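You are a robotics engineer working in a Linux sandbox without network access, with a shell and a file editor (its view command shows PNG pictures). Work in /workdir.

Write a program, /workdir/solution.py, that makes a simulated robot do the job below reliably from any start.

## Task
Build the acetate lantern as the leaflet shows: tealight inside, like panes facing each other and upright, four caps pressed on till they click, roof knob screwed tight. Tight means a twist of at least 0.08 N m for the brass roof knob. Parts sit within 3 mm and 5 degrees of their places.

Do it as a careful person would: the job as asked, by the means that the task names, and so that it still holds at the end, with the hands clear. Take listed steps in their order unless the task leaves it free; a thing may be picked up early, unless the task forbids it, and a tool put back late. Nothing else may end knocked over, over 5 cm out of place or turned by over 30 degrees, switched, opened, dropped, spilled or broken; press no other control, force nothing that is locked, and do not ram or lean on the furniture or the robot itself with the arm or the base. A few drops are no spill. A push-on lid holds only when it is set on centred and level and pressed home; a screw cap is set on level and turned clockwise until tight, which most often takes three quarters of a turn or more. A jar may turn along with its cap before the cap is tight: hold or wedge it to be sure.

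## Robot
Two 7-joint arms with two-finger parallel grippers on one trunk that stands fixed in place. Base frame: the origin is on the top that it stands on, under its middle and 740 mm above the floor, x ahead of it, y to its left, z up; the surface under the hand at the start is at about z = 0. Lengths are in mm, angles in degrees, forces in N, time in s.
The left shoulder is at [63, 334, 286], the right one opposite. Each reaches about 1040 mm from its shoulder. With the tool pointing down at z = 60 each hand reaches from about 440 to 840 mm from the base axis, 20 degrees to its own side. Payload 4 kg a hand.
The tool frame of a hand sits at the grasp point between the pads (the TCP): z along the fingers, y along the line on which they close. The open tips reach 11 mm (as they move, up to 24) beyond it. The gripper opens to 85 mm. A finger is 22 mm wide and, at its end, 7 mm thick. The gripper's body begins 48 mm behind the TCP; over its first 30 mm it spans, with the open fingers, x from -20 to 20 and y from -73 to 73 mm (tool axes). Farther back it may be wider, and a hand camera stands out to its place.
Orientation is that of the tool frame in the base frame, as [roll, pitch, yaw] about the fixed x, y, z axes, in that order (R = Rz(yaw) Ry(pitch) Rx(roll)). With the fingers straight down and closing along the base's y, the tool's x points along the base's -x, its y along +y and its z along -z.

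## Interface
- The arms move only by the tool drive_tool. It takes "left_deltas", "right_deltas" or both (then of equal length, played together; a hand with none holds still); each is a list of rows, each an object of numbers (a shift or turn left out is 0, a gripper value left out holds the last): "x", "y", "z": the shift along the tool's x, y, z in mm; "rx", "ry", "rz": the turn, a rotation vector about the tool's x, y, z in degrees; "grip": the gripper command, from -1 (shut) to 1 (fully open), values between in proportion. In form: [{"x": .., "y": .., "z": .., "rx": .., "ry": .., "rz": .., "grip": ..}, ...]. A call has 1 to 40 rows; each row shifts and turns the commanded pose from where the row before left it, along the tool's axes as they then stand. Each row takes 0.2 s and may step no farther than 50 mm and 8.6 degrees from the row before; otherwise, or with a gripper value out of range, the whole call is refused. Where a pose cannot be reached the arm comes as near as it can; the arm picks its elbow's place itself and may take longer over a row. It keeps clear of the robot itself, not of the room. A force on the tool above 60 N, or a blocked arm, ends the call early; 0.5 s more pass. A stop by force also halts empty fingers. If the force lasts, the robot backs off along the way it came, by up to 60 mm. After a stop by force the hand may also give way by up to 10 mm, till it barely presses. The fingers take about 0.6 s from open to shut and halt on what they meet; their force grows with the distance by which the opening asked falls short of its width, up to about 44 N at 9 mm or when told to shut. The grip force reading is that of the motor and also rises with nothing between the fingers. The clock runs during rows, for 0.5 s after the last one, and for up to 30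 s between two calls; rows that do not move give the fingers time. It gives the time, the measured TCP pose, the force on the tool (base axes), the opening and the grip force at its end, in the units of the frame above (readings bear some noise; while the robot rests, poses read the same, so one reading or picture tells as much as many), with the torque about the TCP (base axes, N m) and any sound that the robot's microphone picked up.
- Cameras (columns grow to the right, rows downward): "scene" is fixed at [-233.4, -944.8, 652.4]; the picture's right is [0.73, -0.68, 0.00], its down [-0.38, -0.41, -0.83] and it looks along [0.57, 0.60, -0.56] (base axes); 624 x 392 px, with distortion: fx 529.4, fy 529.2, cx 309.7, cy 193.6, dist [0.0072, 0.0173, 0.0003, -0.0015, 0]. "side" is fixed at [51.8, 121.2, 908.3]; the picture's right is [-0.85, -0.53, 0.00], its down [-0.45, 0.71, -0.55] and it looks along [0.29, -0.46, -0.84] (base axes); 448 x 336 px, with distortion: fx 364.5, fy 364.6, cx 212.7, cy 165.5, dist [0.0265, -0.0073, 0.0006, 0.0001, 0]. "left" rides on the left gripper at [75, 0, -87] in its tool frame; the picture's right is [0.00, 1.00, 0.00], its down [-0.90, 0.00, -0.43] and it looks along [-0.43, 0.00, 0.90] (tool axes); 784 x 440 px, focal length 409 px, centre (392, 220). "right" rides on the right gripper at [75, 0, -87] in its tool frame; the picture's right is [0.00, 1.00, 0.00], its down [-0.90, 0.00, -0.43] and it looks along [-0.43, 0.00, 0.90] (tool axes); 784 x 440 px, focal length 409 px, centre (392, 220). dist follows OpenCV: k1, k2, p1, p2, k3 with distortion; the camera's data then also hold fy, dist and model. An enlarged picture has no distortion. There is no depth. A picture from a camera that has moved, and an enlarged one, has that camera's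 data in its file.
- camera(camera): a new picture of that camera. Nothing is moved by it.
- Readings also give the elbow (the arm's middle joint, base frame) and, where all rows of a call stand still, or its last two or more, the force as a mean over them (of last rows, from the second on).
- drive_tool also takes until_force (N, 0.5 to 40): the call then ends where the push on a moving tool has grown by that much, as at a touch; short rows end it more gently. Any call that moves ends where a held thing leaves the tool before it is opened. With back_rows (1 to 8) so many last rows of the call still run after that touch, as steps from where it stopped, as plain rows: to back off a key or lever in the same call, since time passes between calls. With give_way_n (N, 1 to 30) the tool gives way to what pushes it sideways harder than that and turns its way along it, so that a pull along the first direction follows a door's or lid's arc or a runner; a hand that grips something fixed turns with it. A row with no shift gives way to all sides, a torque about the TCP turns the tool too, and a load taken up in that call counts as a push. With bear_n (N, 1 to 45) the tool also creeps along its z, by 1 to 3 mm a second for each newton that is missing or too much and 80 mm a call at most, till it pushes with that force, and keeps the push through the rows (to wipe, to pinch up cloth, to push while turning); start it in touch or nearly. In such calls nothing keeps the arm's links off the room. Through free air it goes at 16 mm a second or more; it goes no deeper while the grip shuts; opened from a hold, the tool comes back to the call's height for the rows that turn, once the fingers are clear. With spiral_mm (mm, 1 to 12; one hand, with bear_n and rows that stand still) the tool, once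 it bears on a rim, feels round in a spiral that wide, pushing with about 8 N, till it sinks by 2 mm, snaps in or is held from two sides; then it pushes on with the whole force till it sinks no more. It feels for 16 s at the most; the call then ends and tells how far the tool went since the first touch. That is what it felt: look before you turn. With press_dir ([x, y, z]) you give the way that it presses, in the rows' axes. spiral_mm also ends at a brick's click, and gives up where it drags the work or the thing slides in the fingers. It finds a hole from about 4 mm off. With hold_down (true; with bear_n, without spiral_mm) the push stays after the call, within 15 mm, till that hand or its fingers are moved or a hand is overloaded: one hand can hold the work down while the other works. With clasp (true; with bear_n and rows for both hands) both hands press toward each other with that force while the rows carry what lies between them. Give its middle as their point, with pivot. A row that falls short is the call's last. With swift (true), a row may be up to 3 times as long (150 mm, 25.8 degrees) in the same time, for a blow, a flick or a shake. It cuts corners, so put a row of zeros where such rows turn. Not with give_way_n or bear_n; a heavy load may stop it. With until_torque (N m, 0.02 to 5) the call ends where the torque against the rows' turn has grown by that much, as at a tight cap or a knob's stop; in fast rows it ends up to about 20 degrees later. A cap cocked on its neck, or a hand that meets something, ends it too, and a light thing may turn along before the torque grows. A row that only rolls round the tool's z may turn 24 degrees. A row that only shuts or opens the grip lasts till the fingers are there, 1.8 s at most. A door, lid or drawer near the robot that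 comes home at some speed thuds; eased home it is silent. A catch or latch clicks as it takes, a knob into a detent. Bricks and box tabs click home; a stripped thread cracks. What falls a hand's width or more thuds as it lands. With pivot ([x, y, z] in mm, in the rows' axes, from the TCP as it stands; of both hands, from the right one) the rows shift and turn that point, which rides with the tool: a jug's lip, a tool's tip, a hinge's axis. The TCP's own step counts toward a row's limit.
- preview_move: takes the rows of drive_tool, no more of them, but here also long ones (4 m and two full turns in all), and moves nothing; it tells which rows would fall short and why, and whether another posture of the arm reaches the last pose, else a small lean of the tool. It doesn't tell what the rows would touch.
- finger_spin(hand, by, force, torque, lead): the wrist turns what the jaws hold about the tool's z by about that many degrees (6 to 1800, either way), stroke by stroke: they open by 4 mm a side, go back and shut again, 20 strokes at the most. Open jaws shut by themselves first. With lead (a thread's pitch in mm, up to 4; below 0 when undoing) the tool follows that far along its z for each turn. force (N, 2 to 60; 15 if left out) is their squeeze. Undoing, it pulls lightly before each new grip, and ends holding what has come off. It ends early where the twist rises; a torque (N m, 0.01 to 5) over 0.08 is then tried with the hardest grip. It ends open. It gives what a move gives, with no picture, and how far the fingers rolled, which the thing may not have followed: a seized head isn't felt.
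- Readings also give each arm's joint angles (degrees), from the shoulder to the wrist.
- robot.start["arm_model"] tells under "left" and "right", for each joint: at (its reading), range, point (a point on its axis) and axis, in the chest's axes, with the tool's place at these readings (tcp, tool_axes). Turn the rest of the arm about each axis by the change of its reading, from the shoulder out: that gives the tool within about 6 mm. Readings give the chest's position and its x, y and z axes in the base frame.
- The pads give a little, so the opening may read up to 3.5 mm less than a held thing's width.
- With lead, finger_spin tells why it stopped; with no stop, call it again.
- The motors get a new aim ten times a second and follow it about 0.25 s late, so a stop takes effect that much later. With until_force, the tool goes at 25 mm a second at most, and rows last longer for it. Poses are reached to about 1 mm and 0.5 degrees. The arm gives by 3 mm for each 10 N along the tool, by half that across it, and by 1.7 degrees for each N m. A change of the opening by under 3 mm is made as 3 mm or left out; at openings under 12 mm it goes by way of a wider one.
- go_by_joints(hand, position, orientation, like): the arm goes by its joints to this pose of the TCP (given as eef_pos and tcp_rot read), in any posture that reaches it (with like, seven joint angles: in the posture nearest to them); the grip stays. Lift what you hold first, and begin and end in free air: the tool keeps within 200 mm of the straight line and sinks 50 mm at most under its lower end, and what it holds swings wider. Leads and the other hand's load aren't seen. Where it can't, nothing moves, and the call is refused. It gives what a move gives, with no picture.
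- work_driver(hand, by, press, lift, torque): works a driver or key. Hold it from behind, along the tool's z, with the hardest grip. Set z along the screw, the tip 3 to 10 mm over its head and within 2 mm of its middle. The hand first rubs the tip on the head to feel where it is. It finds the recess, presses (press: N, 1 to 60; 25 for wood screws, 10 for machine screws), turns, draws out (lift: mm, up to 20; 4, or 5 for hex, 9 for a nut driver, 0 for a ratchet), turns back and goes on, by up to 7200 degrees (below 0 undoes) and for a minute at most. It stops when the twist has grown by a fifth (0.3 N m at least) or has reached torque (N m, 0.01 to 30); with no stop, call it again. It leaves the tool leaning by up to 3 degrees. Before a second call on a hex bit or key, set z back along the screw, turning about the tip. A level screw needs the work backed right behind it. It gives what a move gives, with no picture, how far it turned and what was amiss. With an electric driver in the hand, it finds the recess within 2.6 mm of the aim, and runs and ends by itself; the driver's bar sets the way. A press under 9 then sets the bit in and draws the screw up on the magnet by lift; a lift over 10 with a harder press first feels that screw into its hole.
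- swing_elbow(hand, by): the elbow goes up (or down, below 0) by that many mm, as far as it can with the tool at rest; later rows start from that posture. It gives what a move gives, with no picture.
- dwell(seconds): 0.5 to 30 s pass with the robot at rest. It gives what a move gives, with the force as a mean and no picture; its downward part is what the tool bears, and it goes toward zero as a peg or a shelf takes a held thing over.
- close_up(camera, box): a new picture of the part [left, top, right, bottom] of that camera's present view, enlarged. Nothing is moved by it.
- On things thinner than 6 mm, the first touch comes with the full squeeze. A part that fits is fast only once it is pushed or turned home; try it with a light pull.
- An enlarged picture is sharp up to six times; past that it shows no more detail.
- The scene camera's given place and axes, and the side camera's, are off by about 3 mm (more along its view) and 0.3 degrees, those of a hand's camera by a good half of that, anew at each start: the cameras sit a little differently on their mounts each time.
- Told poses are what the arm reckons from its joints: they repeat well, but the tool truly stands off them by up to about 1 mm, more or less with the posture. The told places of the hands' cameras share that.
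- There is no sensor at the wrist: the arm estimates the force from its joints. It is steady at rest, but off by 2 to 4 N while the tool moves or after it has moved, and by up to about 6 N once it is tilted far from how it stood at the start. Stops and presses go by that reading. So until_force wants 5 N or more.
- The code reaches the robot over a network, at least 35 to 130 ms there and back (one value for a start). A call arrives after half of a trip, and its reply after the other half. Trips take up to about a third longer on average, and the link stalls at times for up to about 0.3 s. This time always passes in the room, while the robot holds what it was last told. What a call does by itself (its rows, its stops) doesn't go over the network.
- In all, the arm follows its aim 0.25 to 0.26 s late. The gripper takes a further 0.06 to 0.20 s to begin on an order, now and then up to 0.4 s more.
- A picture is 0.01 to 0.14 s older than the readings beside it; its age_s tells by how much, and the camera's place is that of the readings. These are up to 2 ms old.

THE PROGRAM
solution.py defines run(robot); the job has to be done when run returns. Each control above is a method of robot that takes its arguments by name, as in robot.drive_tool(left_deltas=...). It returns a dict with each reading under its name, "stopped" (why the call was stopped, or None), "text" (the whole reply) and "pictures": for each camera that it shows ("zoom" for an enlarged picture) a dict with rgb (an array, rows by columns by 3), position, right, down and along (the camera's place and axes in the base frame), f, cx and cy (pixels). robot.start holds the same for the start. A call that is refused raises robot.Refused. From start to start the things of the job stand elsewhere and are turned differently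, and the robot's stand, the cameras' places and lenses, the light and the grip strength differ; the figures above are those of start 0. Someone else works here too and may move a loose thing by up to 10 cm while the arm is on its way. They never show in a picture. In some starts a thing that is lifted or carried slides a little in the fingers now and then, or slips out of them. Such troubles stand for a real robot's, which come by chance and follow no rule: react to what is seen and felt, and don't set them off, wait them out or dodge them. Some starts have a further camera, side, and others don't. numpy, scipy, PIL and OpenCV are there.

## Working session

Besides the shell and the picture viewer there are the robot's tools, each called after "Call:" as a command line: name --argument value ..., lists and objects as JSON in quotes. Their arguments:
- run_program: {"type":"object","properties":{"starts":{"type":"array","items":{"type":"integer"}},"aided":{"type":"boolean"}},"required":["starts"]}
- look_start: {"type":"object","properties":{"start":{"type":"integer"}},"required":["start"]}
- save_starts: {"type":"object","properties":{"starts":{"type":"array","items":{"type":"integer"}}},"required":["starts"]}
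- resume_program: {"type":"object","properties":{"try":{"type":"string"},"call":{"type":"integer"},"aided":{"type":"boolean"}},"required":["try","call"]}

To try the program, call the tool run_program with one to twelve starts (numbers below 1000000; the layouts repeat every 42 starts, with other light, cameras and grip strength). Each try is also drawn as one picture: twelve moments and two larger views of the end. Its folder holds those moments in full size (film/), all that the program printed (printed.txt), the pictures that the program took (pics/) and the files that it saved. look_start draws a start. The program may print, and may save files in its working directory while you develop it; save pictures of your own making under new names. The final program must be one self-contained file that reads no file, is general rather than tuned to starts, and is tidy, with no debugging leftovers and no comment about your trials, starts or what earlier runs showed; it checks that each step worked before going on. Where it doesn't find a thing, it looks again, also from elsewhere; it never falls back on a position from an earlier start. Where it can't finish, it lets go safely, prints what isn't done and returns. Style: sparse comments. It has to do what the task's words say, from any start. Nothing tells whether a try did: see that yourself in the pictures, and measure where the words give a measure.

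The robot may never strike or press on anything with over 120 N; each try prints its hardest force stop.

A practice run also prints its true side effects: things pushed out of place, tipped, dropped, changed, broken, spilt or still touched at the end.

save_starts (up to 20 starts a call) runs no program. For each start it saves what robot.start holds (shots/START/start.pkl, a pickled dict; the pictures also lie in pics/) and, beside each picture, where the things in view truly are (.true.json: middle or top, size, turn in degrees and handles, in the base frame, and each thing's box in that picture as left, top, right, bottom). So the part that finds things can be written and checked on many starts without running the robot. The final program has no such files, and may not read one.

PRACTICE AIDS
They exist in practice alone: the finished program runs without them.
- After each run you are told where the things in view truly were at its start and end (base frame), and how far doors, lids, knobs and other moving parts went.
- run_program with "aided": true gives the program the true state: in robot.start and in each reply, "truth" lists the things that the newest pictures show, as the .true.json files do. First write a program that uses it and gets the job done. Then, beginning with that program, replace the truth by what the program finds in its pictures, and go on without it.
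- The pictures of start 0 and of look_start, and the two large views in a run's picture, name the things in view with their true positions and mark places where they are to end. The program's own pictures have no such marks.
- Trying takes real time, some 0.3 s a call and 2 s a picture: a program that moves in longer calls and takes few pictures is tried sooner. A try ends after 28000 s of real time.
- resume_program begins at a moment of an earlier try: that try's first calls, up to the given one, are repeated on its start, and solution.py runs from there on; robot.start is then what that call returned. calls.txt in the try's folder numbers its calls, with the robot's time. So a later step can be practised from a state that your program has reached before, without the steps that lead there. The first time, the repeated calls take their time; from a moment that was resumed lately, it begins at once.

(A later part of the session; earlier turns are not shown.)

```bash
cd /workdir; cat dev/c_vision.py
```

```text
# ---------------------------------------------------------------- fitting shapes to pictures

class View:
    """A hand camera's picture, with the tool's pose at that moment."""

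    def __init__(self, picture, tool, mount, opening, grey=None, load=None):
        self.rgb, self.grey = picture["rgb"], grey
        self.smooth = cv2.GaussianBlur(self.rgb.astype(np.float32), (0, 0), 0.7)
        self.f, self.centre = picture["f"], np.array([picture["cx"], picture["cy"]]) - 0.5
        self.size = np.array(self.rgb.shape[1::-1])
        self.tool, self.opening = tool, opening
        self.fingers = Thing(fingers(round(opening)), tool)
        self.nearby = [self.fingers] + ([Thing(load.shape, load.pose)] if load else [])
        self.camera = self.tool @ mount
        self.eye = self.camera[:3, 3]

    def depth(self, points):
        return (points - self.eye) @ self.camera[:3, 2]

    def project(self, points):
        local = (np.asarray(points, float) - self.eye) @ self.camera[:3, :3]
        return self.centre + self.f * local[..., :2] / np.maximum(local[..., 2:], 1e-3)

    def inside(self, pixels, margin=0):
        return ((pixels >= margin) & (pixels <= self.size - 1 - margin)).all(-1)

    def ground(self, pixels, height):
        """Where the rays through pixels meet a level plane."""
        flat = (np.asarray(pixels, float) - self.centre) / self.f
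        rays = flat @ self.camera[:3, :2].T + self.camera[:3, 2]
        return self.eye + rays * (height - self.eye[2]) / np.minimum(rays[..., 2:], -1e-3)

    def sample(self, image, pixels):
        return cv2.remap(image, pixels.astype(np.float32), None, cv2.INTER_LINEAR, borderMode=cv2.BORDER_REPLICATE)

    def clear(self, points, others, margin=1.0):
        """Which points are in the picture and behind nothing."""
        seen = self.inside(self.project(points), 3)
        for thing in others:
            if seen.any() and np.ptp(np.clip(self.project(carry(thing.pose, thing.shape.corners)), 0, self.size),
                                     axis=0).all():
                seen[seen] = ~thing.hides(points[seen], self.eye, margin)
        return seen


BLANK = {"rgb": np.zeros((110, 196, 3), np.uint8), "f": FOCAL / 4, "cx": 98, "cy": 55}


def edge_points(thing, view, others):
    """Points on the thing's edges that the view should show, and the edges' directions, in the thing's frame."""
    eye = carry(inverse(thing.pose), view.eye)
    edges = thing.shape.outline(eye)
    ends = view.project(carry(thing.pose, edges))
    lengths = np.minimum(norm(ends[:, 1] - ends[:, 0]), 1500)
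    lengths /= np.clip(lengths.sum() / 50, 2, 5)
    marks = np.arange(0.5, lengths.sum())
    which = np.searchsorted(np.cumsum(lengths), marks)
    share = (np.cumsum(lengths)[which] - marks) / lengths[which]
    along = edges[which, 1] - edges[which, 0]
    points = edges[which, 0] + along * share[:, None]
    world = carry(thing.pose, points)
    seen = view.clear(world, others)
    seen[seen] = ~thing.hides(world[seen], view.eye, -0.05)
    return points[seen], along[seen] / norm(along[seen])[:, None]


def edge_profiles(thing, view, others, frame, span):
    """For each expected edge point: the contrast and the rise in brightness across it, how it moves (px) with
    shifts along and turns about the frame's axes, and how far (px) it may be off."""
    points, along = edge_points(thing, view, others)
    if not len(points):
        return np.zeros((0, 2 * span + 1)), np.zeros((0, 2 * span + 1)), np.zeros((0, 6)), np.zeros(0)
    points, along = carry(thing.pose, points), along @ thing.pose[:3, :3].T
    pixels = view.project(points)
    tangent = view.project(points + 0.1 * along) - pixels
    tangent /= norm(tangent)[:, None] + 1e-12
    normal = tangent[:, ::-1] * [1, -1]
    axes = frame[:3, :3].T
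    moves = list(axes) + [np.cross(np.radians(axis), points - frame[:3, 3]) for axis in axes]
    slopes = np.stack([((view.project(points + 0.01 * move) - pixels) * normal).sum(1) * 100 for move in moves], 1)
    line = pixels[:, None] + normal[:, None] * np.arange(-span - 1, span + 2)[:, None]
    colours = np.mean([view.sample(view.smooth, line + tangent[:, None] * k) for k in (-2, 0, 2)], axis=0)
    light = colours.sum(-1) + 1
    return (norm(colours[:, 2:] - colours[:, :-2]), (light[:, 2:] - light[:, :-2]) / (light[:, 2:] + light[:, :-2]),
            slopes, np.hypot(0.4, 0.12 * view.f / view.depth(points)))


def fit(group, views, doubt, search=None, others=(), frame=None, nearby=None):
    """Moves a group of things as one until their edges lie on the views' edges; returns the share that was found.

    doubt: how far each of x, y, z and the turns about them may be off, in frame (the first thing's if left out).
    search: {index: range} of those that are scanned first.
    nearby: how many of the fingers and their load hide the group (both if left out).
    """
    doubt, total = np.r_[doubt, 0.7] + 1e-4, np.zeros(7)     # the last is how far bright spreads into dark (px)
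    blockers = list(dict.fromkeys([*group, *others]))
    pivot = np.eye(4) if frame is None else inverse(group[0].pose) @ frame

    def gather(span):
        parts = [edge_profiles(thing, view, view.nearby[:nearby] + [t for t in blockers if t is not thing],
                               group[0].pose @ pivot, span) for view in views for thing in group]
        return [np.concatenate(arrays) for arrays in zip(*parts)]

    def nudge(change):
        axes = group[0].pose @ pivot
        move = axes @ rigid(change[:3], change[3:6]) @ inverse(axes)
        for thing in group:
            thing.pose = move @ thing.pose

    if search:
        slopes = gather(1)[2]
        if len(slopes) < 12:
            return 0.0
        rates = np.percentile(np.abs(slopes), 90, axis=0)
        span = int(min(90, norm(np.array([rates[i] * reach for i, reach in search.items()])) + 3))
        contrast, _, slopes, _ = gather(span)
        axes = [np.linspace(-search[i], search[i], 2 * int(min(15, search[i] * rates[i] / 1.5 + 1)) + 1)
                if i in search else [0.0] for i in range(6)]
        coarse = max(rates[i] * (axes[i][1] - axes[i][0]) for i in search)
        grid = np.stack(np.meshgrid(*axes), -1).reshape(-1, 6).astype(np.float32)
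        merit = cv2.dilate((contrast / (contrast + 12)).astype(np.float32), np.ones((1, int(coarse / 2) * 2 + 1)))
        merit = cv2.GaussianBlur(merit, (5, 1), 1.0)
        scores = np.zeros(len(grid))
        for k in range(0, len(slopes), max(1, len(slopes) // 300)):
            scores += merit[k, np.clip(grid @ slopes[k].astype(np.float32) + span + 0.5, 0, 2 * span).astype(int)]
        total[:6] = grid[np.argmax(scores * (1 - 0.002 * ((grid / doubt[:6]) ** 2).sum(1)))]
        nudge(total)

    share = 0.0
    for width in (3.0, 1.6, 1.0):
        contrast, rise, slopes, error = gather(7)
        if len(slopes) < 12:
            return 0.0
        left, middle, right = contrast[:, :-2], contrast[:, 1:-1], contrast[:, 2:]
        peak = (middle > left) & (middle >= right) & (middle > 5)
        offsets = np.arange(-6, 7) + peak * 0.5 * (left - right) / np.minimum(left - 2 * middle + right, -1e-6)
        strength, rows = peak * middle / (middle + 15), np.arange(len(slopes))
        change = np.zeros(7)
        for _ in range(6):
            near = strength * np.exp(-0.5 * ((offsets - (slopes @ change[:6])[:, None]) / width) ** 2)
            best, weights = near.argmax(1), near.max(1)
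            share = float((weights > 0.15).mean())
            # points along one edge err alike, so together they count for no more than a few dozen
            weights *= min(1, 40 / (weights.sum() + 1e-9)) / error ** 2
            design = np.c_[slopes, rise[rows, best + 1]]
            change = np.linalg.solve(design.T @ (design * weights[:, None]) + np.diag(doubt ** -2),
                                     design.T @ (weights * offsets[rows, best]) - total / doubt ** 2)
        total[:6] += change[:6]
        nudge(change)
    return share
```

```bash
cd /workdir; cat dev/c2_find.py dev/d_arm.py
```

```text
# ---------------------------------------------------------------- finding things on the table

CELL = 2.0
CHART = np.stack(np.meshgrid(np.arange(-40, 630, CELL), np.arange(-900, 760, CELL), [0.0]), -1)[:, :, 0]
FAR_SIDE = 575.0
# against the table's grey: the range of a colour's hue (degrees) and of its strength
COLOURS = {"brown": (18, 47, 0.2, 0.66), "pine": (47, 64, 0.24, 0.55), "gold": (63, 88, 0.42, 9),
           "copper": (42, 62, 0.62, 9), "red": (-25, 28, 0.22, 9), "green": (82, 180, 0.12, 9)}


def cell_of(points):
    return np.clip(np.round((points - CHART[0, 0])[..., 1::-1] / CELL), 0, np.array(CHART.shape[:2]) - 1).astype(int)


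def grey_of(views):
    """The logarithm of the table's colour in one camera."""
    level = np.log(np.vstack([view.smooth[::4, ::4].reshape(-1, 3) for view in views]) + 4)
    level = level[np.ptp(level, axis=1) < 0.18]
    light = level.mean(1)
    return np.median(level[abs(light - np.percentile(light, 70)) < 0.15], axis=0)


def colours_of(view):
    """A mask for each colour, and one of the bare table."""
    level = np.log(view.smooth + 4) - view.grey
    warm, yellow, light = level[..., 0] - level[..., 1], level[..., 1] - level[..., 2], level.mean(-1)
    hue, strength = np.degrees(np.arctan2(yellow, warm)), np.hypot(warm, yellow)
    masks = {name: (a <= hue) & (hue < b) & (c <= strength) & (strength < d) for name, (a, b, c, d) in COLOURS.items()}
    small = cv2.resize(np.clip(light * 100 + 150, 0, 255).astype(np.uint8), None, fx=160 / view.f, fy=160 / view.f)
    backing = cv2.resize(cv2.medianBlur(small, 33), light.shape[::-1]) / 100 - 1.5
    masks["white"] = (strength < 0.2) & (light > -0.25) & (light + 2 * np.clip(warm, 0, 0.04) > backing + 0.14)
    busy = cv2.morphologyEx(light, cv2.MORPH_GRADIENT, np.ones((3, 3))) > 0.1
    masks["bare"] = (strength < 0.075) & (light > -0.5) & ~busy
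    return masks


def silhouette(view, things):
    mask = np.zeros(view.size[::-1], np.uint8)
    for thing in things:
        for solid in thing.shape.solids:
            points = carry(thing.pose, solid.corners)
            points = points[view.depth(points) > 12]
            if len(points) > 2:
                cv2.fillConvexPoly(mask, cv2.convexHull(np.round(view.project(points) * 8).astype(np.int32)), 1, shift=3)
    return mask


def agreement(thing, views, others=(), nearby=None):
    """The share of a thing that shows in its colour, less that share of a band round it."""
    others = [other for other in others if other is not thing]
    points, sums = carry(thing.pose, thing.shape.core), np.zeros(3)
    for view in views:
        seen = view.clear(points, view.nearby[:nearby] + others, 0)
        if seen.any():
            colour, body = colours_of(view)[thing.shape.colour], silhouette(view, [thing])
            width = int(4 * view.f / max(view.depth(thing.middle), 60)) * 2 + 1
            alike = silhouette(view, [view.fingers] + [t for t in others if t.shape.colour == thing.shape.colour])
            band = cv2.dilate(body, np.ones((width, width))) > body + alike
            columns, rows = np.round(view.project(points[seen])).astype(int).T
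            sums += colour[rows, columns].sum(), seen.sum(), colour[band].sum() * seen.sum() / (band.sum() + 20)
    return (sums[0] - sums[2]) / (sums[1] + 5)


def footing(thing):
    """An upright frame under a thing's waist, turned as the thing is."""
    if not thing.fallen:
        return levelled(thing.pose)
    waist, axis = carry(thing.pose, UP * thing.shape.hold.waist), thing.pose[:3, 2]
    return upright(*waist[:2], thing.corners[:, 2].min(), np.degrees(np.arctan2(axis[1], axis[0])))


def floor_under(point, things):
    """The height of the highest flat top that is under a point."""
    heights = [thing.place[2] + TOPS[thing.shape] for thing in things if thing.shape in TOPS and not thing.fallen
               and thing.distance(np.r_[point[:2], thing.place[2] + TOPS[thing.shape] - 1]) < 0]
    return max([0.0] + heights)


class Chart:
    """Several views, merged into maps of the table."""

    def __init__(self, views):
        self.views, self.known = views, []
        self.cover([])

    def cover(self, things, colour=None):
        """Leaves out what these and the things before them hide, or only those of one colour."""
        self.known += things
        covers = [thing for thing in self.known if colour is None or thing.shape.colour in (colour, None)]
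        self.open = [silhouette(view, view.nearby + covers) == 0 for view in self.views]
        self.layers = {}

    def layer(self, colour, z):
        """For each cell at that height: how many views show the colour, and how many show the cell."""
        if (colour, z) not in self.layers:
            self.layers[colour, z] = np.zeros((*CHART.shape[:2], 2), np.float32)
            for view, seen in zip(self.views, self.open):
                plane = np.array([[view.f, 0, view.centre[0]], [0, view.f, view.centre[1]], [0, 0, 1]])
                plane = plane @ view.camera[:3, :3].T @ np.c_[CELL * np.eye(3, 2), CHART[0, 0] + UP * z - view.eye]
                image = np.dstack([colours_of(view)[colour] & seen, seen]).astype(np.float32)
                self.layers[colour, z] += cv2.warpPerspective(image, plane, CHART.shape[1::-1],
                                                              flags=cv2.INTER_LINEAR | cv2.WARP_INVERSE_MAP)
        return self.layers[colour, z]

    def candidates(self, shape, rest, count):
        """The likeliest poses of a shape that rests as given, anywhere on the chart and turned any way."""
        corners = carry(rest, shape.corners)
        low, high = corners[:, 2].min(), corners[:, 2].max()
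        levels = max(1, min(3, int((high - low) / 12)))
        heights = np.round(low + (high - low) * (np.arange(levels) + 0.6) / (levels + 0.1))
        reach = int(norm(corners[:, :2]).max() / CELL) + 4
        patch = CHART[:2 * reach + 1, :2 * reach + 1] - CHART[reach, reach]
        period = 360 if rest[2, 2] < 0.9 else shape.symmetry or 1
        best, best_yaw = np.zeros(CHART.shape[:2]), np.zeros(CHART.shape[:2])
        for yaw in np.arange(0, period, np.clip(200 / reach, 4, 30)):
            thing, score = Thing(shape, upright(0, 0, 0, yaw) @ rest), 0
            bodies = np.float32([thing.distance(patch + UP * z) < 0 for z in heights])
            for z, body in zip(heights, bodies):
                band = cv2.dilate(body, np.ones((7, 7))) - cv2.dilate(body, np.ones((3, 3)))
                inner, outer = (cv2.filter2D(self.layer(shape.colour, z), -1, mask / (mask.sum() + 1e-6))
                                for mask in (body, band))
                score += body.sum() / bodies.sum() * (inner[..., 0] / (inner[..., 1] + 0.3)
                                                      - 0.7 * outer[..., 0] / (outer[..., 1] + 0.3))
            best_yaw[score > best] = yaw
            best = np.maximum(best, score)
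        best[CHART[..., 0] > FAR_SIDE] = 0
        for _ in range(count):
            cell = np.unravel_index(best.argmax(), best.shape)
            if best[cell] > 0.2:
                yield Thing(shape, upright(*CHART[cell], best_yaw[cell]) @ rest)
                best[norm(CHART - CHART[cell]) < reach * CELL * 0.7] = 0

    def prove(self, thing):
        """Fits a candidate to the views; tells how well edges and colour bear it out."""
        start, trials = thing.pose, []
        for reach in (2, 7):
            thing.pose = start
            turn = reach * bool(thing.shape.symmetry or thing.fallen)
            share = fit([thing], self.views, (reach, reach, 0, 0, 0, turn), {0: reach, 1: reach, 5: turn}, self.known,
                        footing(thing))
            trials.append((min(share, agreement(thing, self.views, self.known) + 0.3), thing.pose))
        merit, thing.pose = max(trials, key=lambda trial: trial[0])
        thing.proof = merit, agreement(thing, self.views, self.known) #dbg
        return merit

    def pick(self, wanted, candidates, spurned=(), least=0.55):
        """Takes the best proven candidates that stand apart, as many of each shape as are still wanted."""
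        def merit(thing):
            doubts = sum(other.shape is thing.shape and norm(other.middle - thing.middle) < 12 for other in spurned)
            return self.prove(thing) - 0.15 * doubts

        found = []
        for score, thing in sorted(((merit(thing), thing) for thing in candidates), key=lambda entry: -entry[0]):
            crowded = any(min(other.distance(thing.middle), thing.distance(other.middle)) < 3 for other in found)
            log("   cand", thing.shape.name, ps(thing.pose), np.array(thing.proof), score, crowded) #dbg
            if score > least and wanted[thing.shape] > 0 and not crowded:
                wanted[thing.shape] -= 1
                found.append(thing)
        self.cover(found)
        return found

    def search(self, wanted, shapes, spurned=()):
        """Things that stand on the table."""
        return self.pick(wanted, [thing for shape in shapes if wanted[shape] > 0
                                  for thing in self.candidates(shape, np.eye(4), wanted[shape] + 4)], spurned)

    def strays(self, wanted, shape, spurned):
        """Things of a shape that have fallen over or landed on something."""
        self.cover([], shape.colour)
        floors = {0.0} | {round(t.place[2] + TOPS[t.shape]) for t in self.known if t.shape in (BASE, FRAME)}
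        candidates = []
        for floor, rest in itertools.product(floors, [np.eye(4), *map(shape.lying, shape.falls)]):
            for thing in self.candidates(shape, raised(rest, floor), wanted[shape] + 3):
                under = floor_under(thing.middle, self.known)
                if abs(under - floor) < 13 and all(other.distance(thing.middle + UP * (under - floor)) > 0 for other in self.known):
                    candidates.append(Thing(shape, raised(thing.pose, under - floor)))
        return self.pick(wanted, candidates, spurned)

    def leaflets(self):
        """Boards that lean back, wherever the table's far side is not bare."""
        counts = self.layer("bare", 0)[:, CHART[0, :, 0] > 530]
        busy = (counts[..., 0] < 0.5 * counts[..., 1]).sum(1) > 2
        busy |= (counts[..., 1] > 0.5).mean(1) < 0.3
        busy = cv2.morphologyEx(np.pad(busy, 1).astype(np.uint8), cv2.MORPH_CLOSE, np.ones((15, 1))).ravel()
        ends = CHART[0, 0, 1] + CELL * np.flatnonzero(np.diff(np.r_[0, busy[1:-1], 0])).reshape(-1, 2)
        return [leaflet(*ys) for ys in ends if np.ptp(ys) > 60]

    def racked(self, wanted, rack, spurned):
        """The posts or panes that stand in a rack."""
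        self.known.remove(rack)
        shapes, slots = RACKS[rack.shape]
        found = self.pick(wanted, [Thing(shape, rack.pose @ slot) for shape in shapes for slot in slots], spurned, 0.38)
        self.cover([rack])
        return found

    def clutter(self):
        """The cells at which neither the table nor a known thing shows."""
        counts = self.layer("bare", 0)
        unknown = counts[..., 0] < 0.4 * counts[..., 1] + 0.1
        for thing in self.known:
            unknown &= norm((CHART - thing.middle)[..., :2]) > (thing.shape.radius + 8) * bool(thing.shape.colour)
        return unknown


# ---------------------------------------------------------------- arms

def least_width(shape):
    """The fingers read less than this only when they do not hold the part."""
    return max(shape.hold.width - 4.5, 0.7)


class Arm:
    """One arm: its reach, its commanded pose, its moves and its camera."""

    def __init__(self, robot, name):
        self.robot, self.name = robot, name
        model = robot.start["arm_model"][name]
        points = np.array(model["point"]) + robot.start["chest position"]
        self.shoulder = np.array([*points[0][:2], points[1][2]])
        self.upper, self.fore = norm(points[3] - points[1]), norm(points[5] - points[3])
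        self.reach_of_hand = norm(np.array(model["tcp"]) - model["point"][5])
        self.sense = -np.sign(model["axis"][0][2])
        self.outward = np.sign(self.shoulder[1])
        self.load, self.held = None, None       # what the fingers hold, and its pose in the tool's frame
        self.parked, self.clicked, self.opening = False, False, 85
        self.read(robot.start)
        self.aim, self.mount, self.grey = self.pose, MOUNT, None
        self.calibrate(robot.start["pictures"][name])

    def read(self, reply):
        self.reply = reply
        self.pose = rigid(reply[self.name + "_eef_pos"])
        self.pose[:3, :3] = Rotation.from_euler("xyz", reply[self.name + "_tcp_rot"], degrees=True).as_matrix()
        self.width = reply[self.name + "_width"]
        self.force = np.array(reply[self.name + "_ft_force"])
        self.clicked |= bool(re.search("heard:.*(snap|click)", reply["text"]))
        for m in re.findall("heard:.*", reply["text"]): log("HEARD", m, "t", reply["t"]) #dbg
        if self.load:
            self.load.pose = self.pose @ self.held
        return reply

    def calibrate(self, picture):
        """Finds how the camera sits on its mount from the open fingers' edges."""
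        pads = Thing(OPEN_PADS, self.pose)
        if fit([pads], [View(picture, self.pose, MOUNT, self.width)], (1.5, 1.5, 2.5, 0.2, 0.2, 0.2), {0: 4, 1: 4, 2: 6},
               frame=self.pose @ rigid(MOUNT[:3, 3]), nearby=0) > 0.7:
            self.mount = inverse(pads.pose) @ self.pose @ MOUNT

    def look(self, points=None):
        """A picture from the hand's camera, enlarged round the points if any are given."""
        self.read(self.robot.dwell(seconds=0.5))
        picture = None
        if points is not None:
            local = carry(inverse(self.pose @ self.mount), points)
            pixels = np.clip(PICTURE / 2 + FOCAL * local[:, :2] / np.maximum(local[:, 2:], 1), 0, PICTURE)
            size = PICTURE * max(0.2, ((np.ptp(pixels, axis=0) + 24) / PICTURE).max())
            if size[0] < 0.9 * PICTURE[0]:
                corner = np.clip((pixels.min(0) + pixels.max(0) - size) / 2, 0, PICTURE - size)
                reply = self.robot.close_up(camera=self.name, box=[int(v) for v in (*corner, *(corner + size))])
                picture = reply["pictures"]["zoom"]
        picture = picture or self.robot.camera(camera=self.name)["pictures"][self.name]
        return View(picture, self.pose, self.mount, self.width, self.grey, self.load)

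    def posture(self, pose):
        """Joint angles with the elbow straight up, or None beyond the arm's length."""
        wrist = pose[:3, 3] - self.reach_of_hand * pose[:3, 2] - self.shoulder
        span = norm(wrist)
        if not self.upper - self.fore < span < self.upper + self.fore:
            return None
        elbow = np.arccos((span ** 2 - self.upper ** 2 - self.fore ** 2) / (2 * self.upper * self.fore))
        pitch = np.arccos(wrist[2] / span) - np.arcsin(self.fore * np.sin(elbow) / span)
        heading = np.arctan2(wrist[1], wrist[0])
        m = Rotation.from_euler("ZY", [heading, pitch + elbow]).as_matrix().T @ pose[:3, :3]
        return np.degrees([-heading, pitch, 0, elbow, -np.arctan2(m[1, 2], m[0, 2]),
                           np.arccos(np.clip(m[2, 2], -1, 1)), np.arctan2(-m[2, 1], m[2, 0])])

    def slack(self, pose):
        """Degrees left to the nearest end of a joint's comfortable range; below 0 if out of reach."""
        q = self.posture(pose)
        if q is None:
            return -90.0
        return min(142 - q[3], q[3] - 24, 110 - q[5], q[5] - 14, 152 - abs(q[6]), 135 - abs(q[0]))

    def around(self, heading, radius, height, lean=0.0):
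        angle = np.radians(heading)
        return tool_pose((*(self.shoulder[:2] + radius * np.array([np.cos(angle), np.sin(angle)])), height),
                         heading, lean)

    def lookout(self, heading):
        """A pose from which the camera looks straight down on the table."""
        return self.around(heading, 325, 410, -22)

    def rows(self, poses, opening=None):
        rows, before = [], self.aim
        for pose in poses:
            step = inverse(before) @ pose
            rows.append(dict(zip(("x", "y", "z", "rx", "ry", "rz"), map(float, [*step[:3, 3], *turn_of(step)]))))
            before = pose
        if opening is not None:
            rows[0]["grip"] = float(np.clip(opening / 42.5 - 1, -1, 1))
        return rows

    def drive(self, poses, opening=None, **options):
        """Plays the poses as rows; tells why it stopped, or None."""
        self.parked, self.opening = False, self.opening if opening is None else opening
        for first in range(0, len(poses), 40):
            batch = poses[first:first + 40]
            reply = self.read(self.robot.drive_tool(**{self.name + "_deltas": self.rows(batch, opening)}, **options))
            stopped = reply["stopped"]
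            if stopped and "row's line" in stopped:
                way = batch[-1][:3, 3] - self.aim[:3, 3]
                way /= norm(way) + 1e-9
                self.aim = shifted(batch[-1], way * (way @ (self.pose[:3, 3] - batch[-1][:3, 3])))
            elif stopped:
                log("STOP", stopped) #dbg
                self.aim = self.pose
            else:
                self.aim = batch[-1]
            if self.load and ("left the tool" in (stopped or "") or self.width < least_width(self.load.shape)):
                log("SLIP", self.load.shape.name, self.load.place, "t", reply["t"], "width", self.width) #dbg
                name, self.load = self.load.shape.name, None
                raise Trouble(f"the {name} slipped out of the {self.name} hand")
            if stopped:
                return stopped
        return None

    def follow(self, poses, opening=None):
        """Moves through free air. Rows add up small errors, so the aim is then drawn towards the measured pose."""
        far = norm((poses[-1] - self.aim)[:3, 3]) > 120
        stopped = self.drive(poses, opening)
        miss = norm((self.pose - self.aim)[:3, 3])
        if miss > 3: log("MISS", self.name, ps(inverse(self.aim) @ self.pose), np.array(self.reply[self.name + "_joint angles"])) #dbg
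        self.aim = blend(self.aim, self.pose, 0.8 if far else 0.45)
        if stopped or miss > 8:
            raise Trouble(f"the {self.name} arm did not get there: {stopped or 'out of reach'}")

    def move(self, pose, opening=None, step=45.0):
        self.follow(between(self.aim, pose, step), opening)

    def feel(self, pose, force, step=5.0):
        """Moves until it touches something; tells whether it did."""
        return self.drive(between(self.aim, pose, step), until_force=force) is not None

    def correct(self, pose):
        """Takes out what the arm stands off a pose."""
        self.aim = blend(self.aim, self.pose, 0.8)
        self.move(pose)

    def ease(self):
        """Takes back the push that is left after a touch."""
        if self.pose[2, 3] > self.aim[2, 3] + 0.8:
            self.drive(between(self.aim, at_height(self.aim, self.pose[2, 3] - 0.4)))

    def grip(self, opening):
        self.drive([self.aim], opening)
        return self.width

    def jump(self, pose):
        """Goes to a pose by the joints and so takes up the elbow-up posture."""
        like = self.posture(pose) * [self.sense, 1, 1, 1, self.sense, 1, self.sense]
        angles = Rotation.from_matrix(pose[:3, :3]).as_euler("xyz", degrees=True)
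        self.read(self.robot.go_by_joints(hand=self.name, position=pose[:3, 3].tolist(),
                                          orientation=angles.tolist(), like=like.tolist()))
        self.aim = self.pose

    def arc(self, start, end):
        """Poses that swing round the shoulder from start to end without passing the wrist's stop."""
        def polar(pose):
            offset = pose[:2, 3] - self.shoulder[:2]
            heading = np.degrees(np.arctan2(offset[1], offset[0]))
            roll = (self.posture(pose) if self.posture(pose) is not None else np.zeros(7))[6]
            twist = wrap(heading - yaw_of(pose) - roll) + roll
            return np.array([heading, norm(offset), pose[2, 3], twist, lean_of(pose)])

        def place(heading, radius, height, twist, lean):
            return tool_pose(self.around(heading, radius, height)[:3, 3], heading - twist, lean)

        a, b = polar(start), polar(end)
        for count in range(1, 99):
            poses = [start] + [place(*(a + (b - a) * i / count)) for i in range(1, count)] + [end]
            if abs(b[3] - a[3]) < 30 * count and all(len(between(p, q)) == 1 for p, q in zip(poses, poses[1:])):
                return poses[1:]
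        raise Trouble("no way round the shoulder")
```

```bash
cd /workdir; cat dev/f_plan.py dev/z_debug.py
```

```text
# ---------------------------------------------------------------- planning

LEANS = (0, 8, -8, 15, -15, 22, -22, 30, -30)
STEEP = (38, -38, 46, -46, 54, -54)


def grasp_pose(hold, lean, side):
    """The tool's pose in a part's frame, with the finger tips' lowest corner at the hold's height."""
    edge = 11.0 if lean >= 0 else -11.0
    corner = (edge * max(0.35, 1 - abs(lean) / 35), side * hold.offset, hold.tips)
    return tool_pose(corner, 0, lean) @ rigid((-edge, 0, -finger_tip(hold.width)))


def likenesses(shape, pose):
    """The poses in which a part looks the same."""
    return [pose @ upright(0, 0, 0, yaw) for yaw in range(0, 360, shape.symmetry or 20)]


def gap(a, b, enough=12.0):
    """Distance between two things, counted up to enough."""
    least = enough
    for solid, other in ((a, b), (b, a)):
        points = carry(inverse(solid.pose) @ other.pose, other.shape.skin)
        corners = solid.shape.corners
        points = points[((points > corners.min(0) - enough) & (points < corners.max(0) + enough)).all(1)]
        if len(points):
            least = min([least] + [body.distance(points).min() for body in solid.shape.solids])
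    return least


def clearance(body, obstacles):
    """How near a thing comes to any of the obstacles, counted up to 12 mm."""
    low, high = body.corners.min(0) - 12, body.corners.max(0) + 12
    return min([12.0] + [gap(body, thing) for thing in obstacles
                         if (thing.corners.min(0) < high).all() and (thing.corners.max(0) > low).all()])


def headroom(things):
    """A height at which a load passes over these things, even if it has slid in the fingers."""
    return 25 + max([60.0] + [thing.corners[:, 2].max() for thing in things])


def seat_leans(shape):
    """The leans of the hand with which a part can be fitted; the knob is turned about the hand's axis."""
    return (0,) if shape is KNOB else LEANS


def lying_hold(part):
    """How a part that has fallen over is gripped: across its waist, from above."""
    width = 2 * part.shape.corners[:, 1].max()
    waist = carry(part.pose, UP * part.shape.hold.waist)[2] - part.corners[:, 2].min()
    return Hold(width, min(85, width + 16), max(1.5, waist - 12))


Stance = collections.namedtuple("Stance", "cost pose way")
Plan = collections.namedtuple("Plan", "cost arm part hold grasp source goal")


class Planner:
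    """Weighs the ways to take parts and set them down among the things as they now stand."""

    def __init__(self, arms, obstacles, clutter, shunned):
        self.arms, self.obstacles, self.clutter, self.shunned = arms, obstacles, clutter, shunned
        self.top = headroom(thing for thing in obstacles if thing.shape.colour)

    def crowding(self, tool, opening):
        """The share of the hand's lowest points that are over something other than the table or a known thing."""
        points = carry(tool, hand(opening).skin)
        cells = cell_of(points[points[:, 2] < 35])
        return self.clutter[tuple(cells.T)].sum() / (len(cells) + 1)

    def stance(self, arm, part, poses, grasp, opening=None, aslant=False):
        """Of a part's poses, the one at which the hand comes down most easily; None if there is none.

        With aslant the hand may also come along its own axis.
        """
        opening = round(opening or part.shape.hold.opening)
        obstacles = [thing for thing in self.obstacles if thing is not part]
        ranked = []
        for pose in poses:
            tool = pose @ grasp
            if arm.slack(tool) < 0 or carry(tool, hand(opening).corners)[:, 2].min() < -0.5:
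                continue
            cost = abs(arm.posture(tool)[6]) / 150 + 25 * self.crowding(tool, opening)
            cost += 6 * sum(apart(tool, bad) < 20 and norm(turn_of(inverse(bad) @ tool)) < 18 for bad in self.shunned)
            for way in [UP] + [tool[:3, 2] / tool[2, 2]] * bool(aslant and tilt_of(tool) > 12):
                slack = min(arm.slack(tool), arm.slack(shifted(tool, way * max(0, self.top - pose[2, 3]))))
                if slack > 0:
                    ranked.append(Stance(cost + 60 / (slack + 3) + norm(way - UP) * 3, pose, way))
        best = None
        for cost, pose, way in sorted(ranked, key=lambda entry: entry.cost):
            if best and cost > best.cost:
                break
            free = 12.0
            for height in (0, 20, 45, 80, 120, self.top - pose[2, 3]):
                lifted = shifted(pose, way * max(0, height))
                free = min(free, clearance(Thing(hand(opening), lifted @ grasp), obstacles))
                if height > 20:
                    free = min(free, 4 + clearance(Thing(part.shape, lifted), [t for t in obstacles if not t.shape.colour]))
                if free < 1.2:
                    break
            else:
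                cost += 8 / free - 8 / 12
                if best is None or cost < best.cost:
                    best = Stance(cost, pose, way)
        return best

    def carries(self, parts, goals, leans=LEANS):
        """For each part and each goal, the easiest way to bring it there with one grip: {(i, j): Plan}."""
        shape, plans = parts[0].shape, {}
        for lean, arm, side in itertools.product(leans, self.arms, (1, -1) if shape.hold.offset else (0,)):
            effort = abs(lean) / 8 + (0.5 if arm.parked else 0)
            pairs = [(i, j) for i in range(len(parts)) for j in range(len(goals))
                     if (i, j) not in plans or plans[i, j].cost > effort + 3]
            grasp = grasp_pose(shape.hold, lean, side)
            sources = {i: self.stance(arm, parts[i], likenesses(shape, levelled(parts[i].pose)), grasp,
                                      aslant=shape.height < 70) for i in {i for i, _ in pairs}}
            targets = {j: self.stance(arm, parts[0], likenesses(shape, goals[j]), grasp)
                       for j in {j for i, j in pairs if sources[i]}}
            for i, j in pairs:
                if sources[i] and targets[j]:
                    cost = effort + sources[i].cost + targets[j].cost
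                    if (i, j) not in plans or cost < plans[i, j].cost:
                        plans[i, j] = Plan(cost, arm, parts[i], shape.hold, grasp, sources[i], j)
        return plans

    def pairing(self, parts, goals):
        """The carry to begin with when every part is to reach a goal of its own; None if none is possible."""
        plans = self.carries(parts, goals, seat_leans(parts[0].shape))
        costs = [[plans[i, j].cost if (i, j) in plans else 200 for j in range(len(goals))] for i in range(len(parts))]
        chosen = [plans[pair] for pair in zip(*linear_sum_assignment(costs)) if pair in plans]
        return max(chosen, key=lambda plan: plan.cost if plan.cost < 12 else -plan.cost, default=None)

    def spots(self, shape, count=10):
        """Poses on the bare table with room for a part and the fingers, spread over where the arms work well."""
        free = (~self.clutter).astype(np.uint8)
        for thing in self.obstacles:
            free[::2, ::2][thing.distance(CHART[::2, ::2] + UP * 8) < 0] = 0
        room = cv2.distanceTransform(np.pad(free, 1), cv2.DIST_L2, 3)[1:-1, 1:-1] * CELL
        wide = (room > shape.radius + 28) & (CHART[..., 0] < 500)

        def awkwardness(place):
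            slacks = [arm.slack(tool_pose(place + UP * 20, np.degrees(np.arctan2(*(place - arm.shoulder)[1::-1]))))
                      for arm in self.arms]
            return abs(place[1]) / 60 - min(max(slacks), 25) - min(room[tuple(cell_of(place))], 110) / 6

        spots = []
        for place in sorted(CHART[::10, ::10][wide[::10, ::10]], key=awkwardness):
            if len(spots) < count and all(norm(place - other[:3, 3]) > 70 for other in spots):
                spots.append(upright(*place))
        return spots

    def stages(self, shape, goals):
        """Spots from which a part can be brought to one of the goals, the best first."""
        stand_ins = [Thing(shape, spot) for spot in self.spots(shape) if shape not in PANES.values()]
        plans = self.carries(stand_ins, goals, seat_leans(shape)).values() if stand_ins else []
        return [thing.pose for thing in dict.fromkeys(plan.part for plan in sorted(plans, key=lambda p: p.cost))][:6]

    def staging(self, parts, goals):
        """A carry to a spot, for parts that cannot get to their goals with one grip."""
        plans = self.carries(parts, self.stages(parts[0].shape, goals), LEANS + STEEP).values()
        return min((plan._replace(goal=None) for plan in plans), key=lambda plan: plan.cost, default=None)

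    def release(self, arm, part, held, opening, spots):
        """Where to let go of a part so that it comes out as near upright as can be: a stance and its tilt."""
        axis = held[:3, 2]
        ideal = -np.degrees(np.arctan2(axis[0], -axis[2]))
        for short in np.arange(0, 1 if part.shape is POST else 101, 10):
            lean = ideal - np.sign(ideal) * short
            if not -72 < lean < 55:
                continue
            pose = tool_pose((0, 0, 0), 0, lean) @ held
            lowest = carry(pose, part.shape.corners)[:, 2].min()
            floor = min(lowest, carry(pose @ inverse(held), hand(round(opening)).corners)[:, 2].min())
            pose = shifted(pose, -np.r_[carry(pose, UP * part.shape.hold.waist)[:2], floor])
            for spot in spots * bool(lowest - floor < 6):
                poses = [spot @ upright(0, 0, 0, yaw) @ pose for yaw in range(0, 360, 30)]
                if target := self.stance(arm, part, poses, inverse(held), opening):
                    return target, short
        return None, None

    def righting(self, part, spots):
        """The grip on a fallen part by which it can be turned farthest towards upright."""
        hold, frame, plans = lying_hold(part), footing(part), []
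        for lean, arm, yaw in itertools.product((0, 15, 30, -15, -30, -45), self.arms, (0, 180)):
            grasp = grasp_pose(hold, lean, 0)
            source = self.stance(arm, part, [frame @ upright(0, 0, 0, yaw)], grasp, hold.opening, aslant=True)
            if source:
                target, tilt = self.release(arm, part, inverse(source.pose @ grasp) @ part.pose, hold.opening, spots)
                if target:
                    cost = abs(lean) / 8 + source.cost + target.cost + max(0, tilt - 20) / 2 + tilt / 10
                    plans.append(Plan(cost, arm, part, hold, grasp, source, None))
        return min(plans, key=lambda plan: plan.cost, default=None)

    def rehearse(self, base, place, steps):
        """The cost of the hardest carry of the job, with the base moved to that place."""
        things, worst = [thing for thing in self.obstacles if thing is not base] + [Thing(BASE, place)], 0.0
        for seats in steps:
            shape, goals = seats[0].shape, [place @ seat.pose for seat in seats]
            parts = [thing for thing in things if thing.shape is shape and not thing.fallen]
            while parts and goals:
                planner = Planner(self.arms, things, self.clutter, [])
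                plan = planner.pairing(parts, goals) or planner.staging(parts, goals)
                if plan is None:
                    return np.inf
                parts.remove(plan.part)
                things[things.index(plan.part)] = Thing(shape, goals.pop(plan.goal or 0))
                worst = max(worst, plan.cost * (plan.goal is not None))
        return worst

    def better_place(self, base, steps):
        """A place near by to which the base can slide, if the job cannot be done where it stands; else None."""
        if self.rehearse(base, base.pose, steps) < np.inf:
            return None
        others = [thing for thing in self.obstacles if thing is not base]
        least, places = min(6.0, clearance(base, others) - 0.5), []
        for reach, heading, yaw in itertools.product((0, 25, 45, 75), range(0, 360, 30), (0, 25, -25)):
            place = shifted(base.pose @ upright(0, 0, 0, yaw), carry(upright(0, 0, 0, heading), (reach, 0, 0)))
            way = [Thing(BASE, blend(base.pose, place, share)) for share in (0.3, 0.6, 1)]
            if (reach or not heading) and all(clearance(thing, others) > least for thing in way):
                room = min(apart(thing.pose, place) for thing in others if thing.shape in (ARM_BASE, POLE))
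                places.append((room - 60 * (reach > 45) - abs(yaw) / 10, 5 * (reach > 45) + abs(yaw) / 15, place))
        costs = [(self.rehearse(base, place, steps) + effort, place)
                 for _, effort, place in sorted(places, key=lambda entry: -entry[0])[:8]]
        log("   places", np.array([[c, *ps(inverse(base.pose) @ p)[[0, 1, 5]]] for c, p in costs])) #dbg
        cost, place = min(costs, key=lambda entry: entry[0], default=(np.inf, None))
        return place if cost < np.inf else None


import pickle, time #dbg
np.set_printoptions(precision=2, suppress=True, linewidth=170) #dbg
def ps(T): return np.r_[T[:3,3],Rotation.from_matrix(T[:3,:3]).as_euler('xyz',degrees=True)] #dbg
_n=[0]; _f=open('log.txt','w') #dbg
def log(*a): #dbg
    s=' '.join(('%.2f'%x if isinstance(x,float) else '['+' '.join('%.2f'%v for v in x.ravel())+']' if isinstance(x,np.ndarray) else str(x)) for x in a) #dbg
    _f.write(s+'\n'); _f.flush() #dbg
def debug(tag,view,things,others,*info): #dbg
    _n[0]+=1; log(' ',_n[0],tag,things[0].shape.name if things else '',*info) #dbg
    pickle.dump(dict(tag=tag,png=cv2.imencode('.png',view.rgb)[1],f=view.f,c=view.centre+.5,tool=view.tool,mount=inverse(view.tool)@view.camera,opening=view.opening,things=[(t.shape.name,t.pose) for t in things],others=[(t.shape.name,t.pose) for t in others if t not in things]),open('d%03d.pkl'%_n[0],'wb')) #dbg
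_s=[0] #dbg
def dump_survey(views,job): #dbg
    _s[0]+=1 #dbg
    pickle.dump(dict(views=[(cv2.imencode('.png',v.rgb)[1],v.f,v.centre+.5,v.tool,inverse(v.tool)@v.camera,v.opening,v.grey,[(t.shape.name,t.pose) for t in v.nearby[1:]]) for v in views],built={k:(t.shape.name,t.pose) for k,t in job.built.items()},loads=[a.load.shape.name for a in job.arms if a.load]),open('s%02d.pkl'%_s[0],'wb')) #dbg
```

```bash
cd /workdir; sed -n 1,260p dev/g_job.py
```

```text
# ---------------------------------------------------------------- the job

Seat = collections.namedtuple("Seat", "name shape pose depth guides")
POST_SPREAD = 0.3       # posts go this far outward in their sockets, which leaves the panes more room
RETRIES = [(0, 0), (0, 0), (0.8, 0), (-0.8, 0), (0, 0.7), (0, -0.7), (1.5, 0), (-1.5, 0)]
PATIENCE = 8
KNOB_TORQUE, KNOB_PITCH = 0.12, 1.0
POSTS = [f"post {n + 1}" for n in range(4)]
STEPS = [
    [Seat("tealight", TEALIGHT, upright(0, 0, DECK), 8, ["base"])],
    [Seat(POSTS[n], POST, upright(*CORNERS[n, :2], DECK - SOCKET), SOCKET, ["base"]) for n in range(4)],
    *[[Seat(f"pane {n + 1}", PANES[colour], upright(0, 0, DECK, 90 * n) @ upright(0, PITCH), EAVES - DECK,
            [POSTS[n], POSTS[(n + 1) % 4]]) for n in sides] for colour, sides in (("green", (0, 2)), ("red", (1, 3)))],
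    [Seat("top frame", FRAME, upright(0, 0, EAVES), 19, POSTS)],
    [Seat(f"cap {n + 1}", CAP, upright(*CORNERS[n, :2], EAVES + 10), 9, [POSTS[n]]) for n in range(4)],
    [Seat("roof", ROOF, upright(0, 0, EAVES + 3), 7, ["top frame"])],
    [Seat("knob", KNOB, upright(0, 0, EAVES + 53), 11, ["roof"])],
]


def crown(thing, depth=21):
    """The corners of a thing's upper part."""
    corners = thing.shape.corners
    return carry(thing.pose, corners[corners[:, 2] > thing.shape.height - depth])


def around(points, margin):
    return np.vstack([points + margin * np.array(way) for way in ((1, 0, 0), (-1, 0, 0), (0, 1, 0), (0, -1, 0))])


class Job:
    def __init__(self, robot):
        self.robot = robot
        self.arms = [Arm(robot, name) for name in ("left", "right")]
        self.fixed = [Thing(ARM_BASE, upright(*arm.shoulder[:2])) for arm in self.arms] + [Thing(POLE, np.eye(4))]
        self.backdrop, self.clutter = [], None
        self.loose, self.built = [], {}
        self.spurned, self.shunned = [], []     # finds that were not borne out, and tool poses that failed

    def things(self, *but):
        return [thing for thing in self.loose + list(self.built.values()) if thing not in but]

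    def top(self):
        return headroom(self.things())

    def planner(self):
        return Planner(self.arms, self.fixed + self.backdrop + self.things(), self.clutter, self.shunned)

    def open_seats(self):
        return [seats for step in STEPS if (seats := [seat for seat in step if seat.name not in self.built])]

    # ------------------------------------------------------------ moving about

    def travel(self, arm, pose, opening=None):
        for other in self.arms:
            if other is not arm and not other.parked:
                self.park(other)
        self.swing(arm, pose, opening)

    def swing(self, arm, pose, opening=None):
        """Goes up, over everything that stands about, and down to pose."""
        def aloft(tool):
            points = carry(tool, hand(2).corners)
            if arm.load:
                points = np.vstack([points, carry(tool @ arm.held, arm.load.shape.corners)])
            return raised(tool, max(0.0, self.top() - points[:, 2].min()))

        start, end = aloft(arm.aim), aloft(pose)
        poses = (between(arm.aim, start) + [start]) * bool(start[2, 3] > arm.aim[2, 3] + 1)
        poses += arm.arc(start, end)
        poses += ([end] + between(end, pose)) * bool(end[2, 3] > pose[2, 3] + 1)
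        arm.follow(poses, None if arm.load else opening)

    def park(self, arm):
        self.swing(arm, arm.lookout(60 * arm.outward), 85)
        arm.parked = True

    def unfold(self):
        for arm in self.arms:
            arm.move(at_height(arm.aim, 380))
        for arm in self.arms[::-1]:
            arm.jump(arm.lookout(-60))
        self.arms[1].parked = True

    def withdraw(self):
        """Takes the hands up from wherever they were stopped."""
        for arm in self.arms:
            arm.read(self.robot.dwell(seconds=0.5))
            arm.aim = arm.pose
            if not arm.parked:
                if not arm.load:
                    arm.grip(min(85, max(arm.width + 8, arm.opening)))
                arm.drive(between(arm.aim, raised(arm.aim, max(20, self.top() + 40 - arm.aim[2, 3])), 15))

    # ------------------------------------------------------------ looking over the table

    def survey(self):
        """Looks over the table until the lantern and all parts that it still lacks are found."""
        views = []
        for headings in ((-60, -20, 20, 60), (40, 0, -40, -85)):
            for arm in self.arms:
                fresh = []
                for heading in headings:
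                    self.travel(arm, arm.lookout(heading), 85)
                    arm.parked = heading == 60 * arm.outward
                    fresh.append(arm.look())
                if arm.grey is None:
                    arm.grey = grey_of(fresh)
                for view in fresh:
                    view.grey = arm.grey
                views += fresh
            dump_survey(views, self) #dbg
            if self.take_stock(Chart(views), len(views) > 8):
                break
        if "base" not in self.built:
            raise Trouble("the lantern's base is not to be seen")

    def take_stock(self, chart, thorough):
        """Finds the lantern and the loose parts; tells whether all are there."""
        wanted = collections.Counter(seat.shape for seats in self.open_seats() for seat in seats)
        wanted.subtract(arm.load.shape for arm in self.arms if arm.load)
        chart.cover(self.fixed)
        self.backdrop = [Thing(WALL, np.eye(4)), *chart.leaflets()]
        self.find_base(chart)
        racks = chart.search(collections.Counter([PANE_RACK]), [PANE_RACK])
        racks += chart.search(collections.Counter([POST_RACK]), [POST_RACK])
        self.loose = racks + [part for rack in racks for part in chart.racked(wanted, rack, self.spurned)]
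        self.loose += chart.search(wanted, [FRAME, ROOF, POST], self.spurned)
        self.loose += chart.search(wanted, [TEALIGHT, CAP, KNOB], self.spurned)
        self.clutter = chart.clutter()
        for shape in list(+wanted) * thorough:
            self.loose += chart.strays(wanted, shape, self.spurned)
        log("STOCK missing", [(s.name, n) for s, n in wanted.items() if n > 0], [(t.shape.name, ps(t.pose).round()) for t in self.loose if t.fallen]) #dbg
        return "base" in self.built and not +wanted

    def find_base(self, chart):
        if not self.built:
            for base in chart.search(collections.Counter([BASE]), [BASE]):
                self.built["base"] = base
            return
        lantern = list(self.built.values())
        known = [thing.pose for thing in lantern]
        best = None
        for move in [np.eye(4)] + self.base_moves(chart):
            for thing, pose in zip(lantern, known):
                thing.pose = move @ pose
            share = fit(lantern, chart.views, (6, 6, 0, 0, 0, 4), {0: 8, 1: 8, 5: 5}, chart.known)
            log("   lantern", ps(lantern[0].pose), share) #dbg
            if best is None or share > best[0] + 0.03:
                best = share, [thing.pose for thing in lantern]
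        for thing, pose in zip(lantern, best[1]):
            thing.pose = pose
        chart.cover(lantern)

    def base_moves(self, chart):
        """Moves that would bring the lantern to where its base or top frame shows."""
        part = self.built.get("top frame", self.built["base"])
        was = levelled(part.pose)
        return [pose @ inverse(was) for thing in chart.candidates(part.shape, upright(0, 0, was[2, 3]), 3)
                for pose in likenesses(part.shape, thing.pose)
                if apart(pose, was) < 160 and abs(wrap(yaw_of(pose) - yaw_of(was))) < 70]

    # ------------------------------------------------------------ looking closely

    def find_part(self, part, view):
        """Measures a loose part, which may lean in its rack or lie otherwise than was thought."""
        shape, others = part.shape, self.things(part)

        def trial(pose, turn, tilt=0.0):
            part.pose = pose
            share = fit([part], [view], (4, 4, 0.5, tilt, 0, max(turn, 3 * bool(shape.symmetry))),
                        {0: 7, 1: 7, 5: turn} if turn else {0: 7, 1: 7}, others, raised(footing(part), 7))
            colour = agreement(part, [view], others)
            return share + 0.3 * colour - 0.05 * part.fallen, share, colour, part.pose

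        before, stand = part.pose, footing(part)
        if shape in PANES.values():
            trials = [trial(before @ rigid((0, 0, 7), (tilt, 0, 0)) @ upright(0, 0, -7), 0, 0.7) for tilt in (-2, -1, 0, 1, 2)]
        else:
            trials = [trial(before, 12 * part.fallen)]
        if shape.falls and (part.fallen or trials[0][1] < 0.85):
            turns = range(0, 360, 24) if shape is not POST else [0] * part.fallen
            trials += [trial(stand @ upright(0, 0, 0, yaw) @ shape.lying(tilt), 12) for tilt in shape.falls for yaw in turns]
            trials += [trial(stand, 0)]
        _, share, colour, part.pose = max(trials, key=lambda entry: entry[0])
        debug("take", view, [part], others, share, colour, ps(inverse(before) @ part.pose), np.sort([t[0] for t in trials])[::-1][:5]) #dbg
        if share < 0.7 or colour < 0.2:
            self.spurned.append(Thing(shape, before))
            raise Trouble(f"the {shape.name} is not where it was")

    def find_lantern(self, view, others=()):
        group = list(self.built.values())
        before = group[0].pose.copy() #dbg
        share = fit(group, [view], (4, 4, 0.3, 0, 0, 2), {0: 5, 1: 5}, [*self.things(), *others])
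        debug("lantern", view, group, [*self.things(), *others], share, ps(inverse(before) @ group[0].pose)) #dbg
        if share < 0.5:
            raise Trouble("the lantern is not where it was")

    def find_guides(self, arm, guides):
        """Measures the lantern, and in it each of the parts that will guide the next."""
        view = arm.look(around(np.vstack([crown(guide) for guide in guides]), 25))
        self.find_lantern(view)
        for guide in guides:
            if guide.shape is not BASE:
                before = guide.pose.copy() #dbg
                share = fit([guide], [view], (0.6, 0.6, 0, 0.2, 0.2, 1), None, self.things(), raised(guide.pose, guide.shape.height - 15))
                debug("guide", view, [guide], self.things(), share, ps(inverse(before) @ guide.pose)) #dbg

    def find_load(self, arm, view, doubt_z):
        """Measures how the load sits in the fingers; it may have slid down."""
        load, trials = arm.load, []
        grip = rigid((0, load.shape.hold.offset, load.shape.hold.tips + 10))
        for drop in np.arange(0, min(25, load.shape.height - load.shape.hold.tips), 3.0):
            load.pose = raised(view.tool @ arm.held, -drop)
            share = fit([load], [view], (1, 0.3, 1.5 if drop else doubt_z, 0.1, 0.3, 0.2 * bool(load.shape.symmetry)),
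                        {0: 2, 1: 1, 2: 2 * bool(drop)}, self.things(), load.pose @ grip, nearby=1)
            trials.append((share - 0.06 * bool(drop), load.pose))
            if trials[0][0] > 0.87:
                break
        share, load.pose = max(trials, key=lambda trial: trial[0])
        debug("load", view, [load], self.things(), share, ps(inverse(view.tool @ arm.held) @ load.pose), np.array([t[0] for t in trials]), "t", arm.reply["t"]) #dbg
        arm.held = inverse(view.tool) @ load.pose
        view.nearby[1].pose = load.pose

    def vantage(self, arm, hover, guides):
        """A pose near hover from which the camera sees the guides past the fingers and their load."""
        sights = [crown(guide) for guide in guides]
        opening = round(arm.width) if arm.load else 85
        best = None
        for ahead, aside, up in itertools.product((0, 35, 70), (0, 40, -40, 85, -85, 130, -130), (0, 45)):
            tool = shifted(hover, carry(upright(0, 0, 0, yaw_of(hover)), (ahead, aside, up)))
            if arm.slack(tool) < 0 or clearance(Thing(hand(opening), tool), self.fixed + self.backdrop) < 5:
                continue
            view = View(BLANK, tool, arm.mount, opening, load=arm.load and Thing(arm.load.shape, tool @ arm.held))
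            seen = [min(0.75, view.clear(points, view.nearby, 3).mean()) for points in sights]
            merit = min(seen) + np.mean(seen) - norm(np.array([ahead, aside, up])) / 250
            if best is None or merit > best[0]:
                best = merit, tool
        return best[1] if best else hover

    def goal(self, seat):
        """Where a part is to end, going by the parts that guide it."""
        nominal = levelled(self.built["base"].pose) @ seat.pose
        if seat.guides == ["base"]:
            return nominal
        places = np.array([carry(self.built[name].pose, (0, 0, self.built[name].shape.height - 15))
                           for name in seat.guides])
        if len(places) == 1:
            yaw = wrap(yaw_of(self.built[seat.guides[0]].pose) - yaw_of(nominal), 90)
        else:
            spokes = carry(inverse(nominal), places) - carry(inverse(nominal), places.mean(0))
            yaw = np.mean(wrap(np.degrees(np.arctan2(spokes[:, 1], spokes[:, 0])), 45))
        return upright(*places.mean(0)[:2], nominal[2, 3], yaw_of(nominal) + yaw)

    # ------------------------------------------------------------ handling parts

    def seize(self, plan):
        """Grips a part; tells False, without touching it, if it lies otherwise than planned."""
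```

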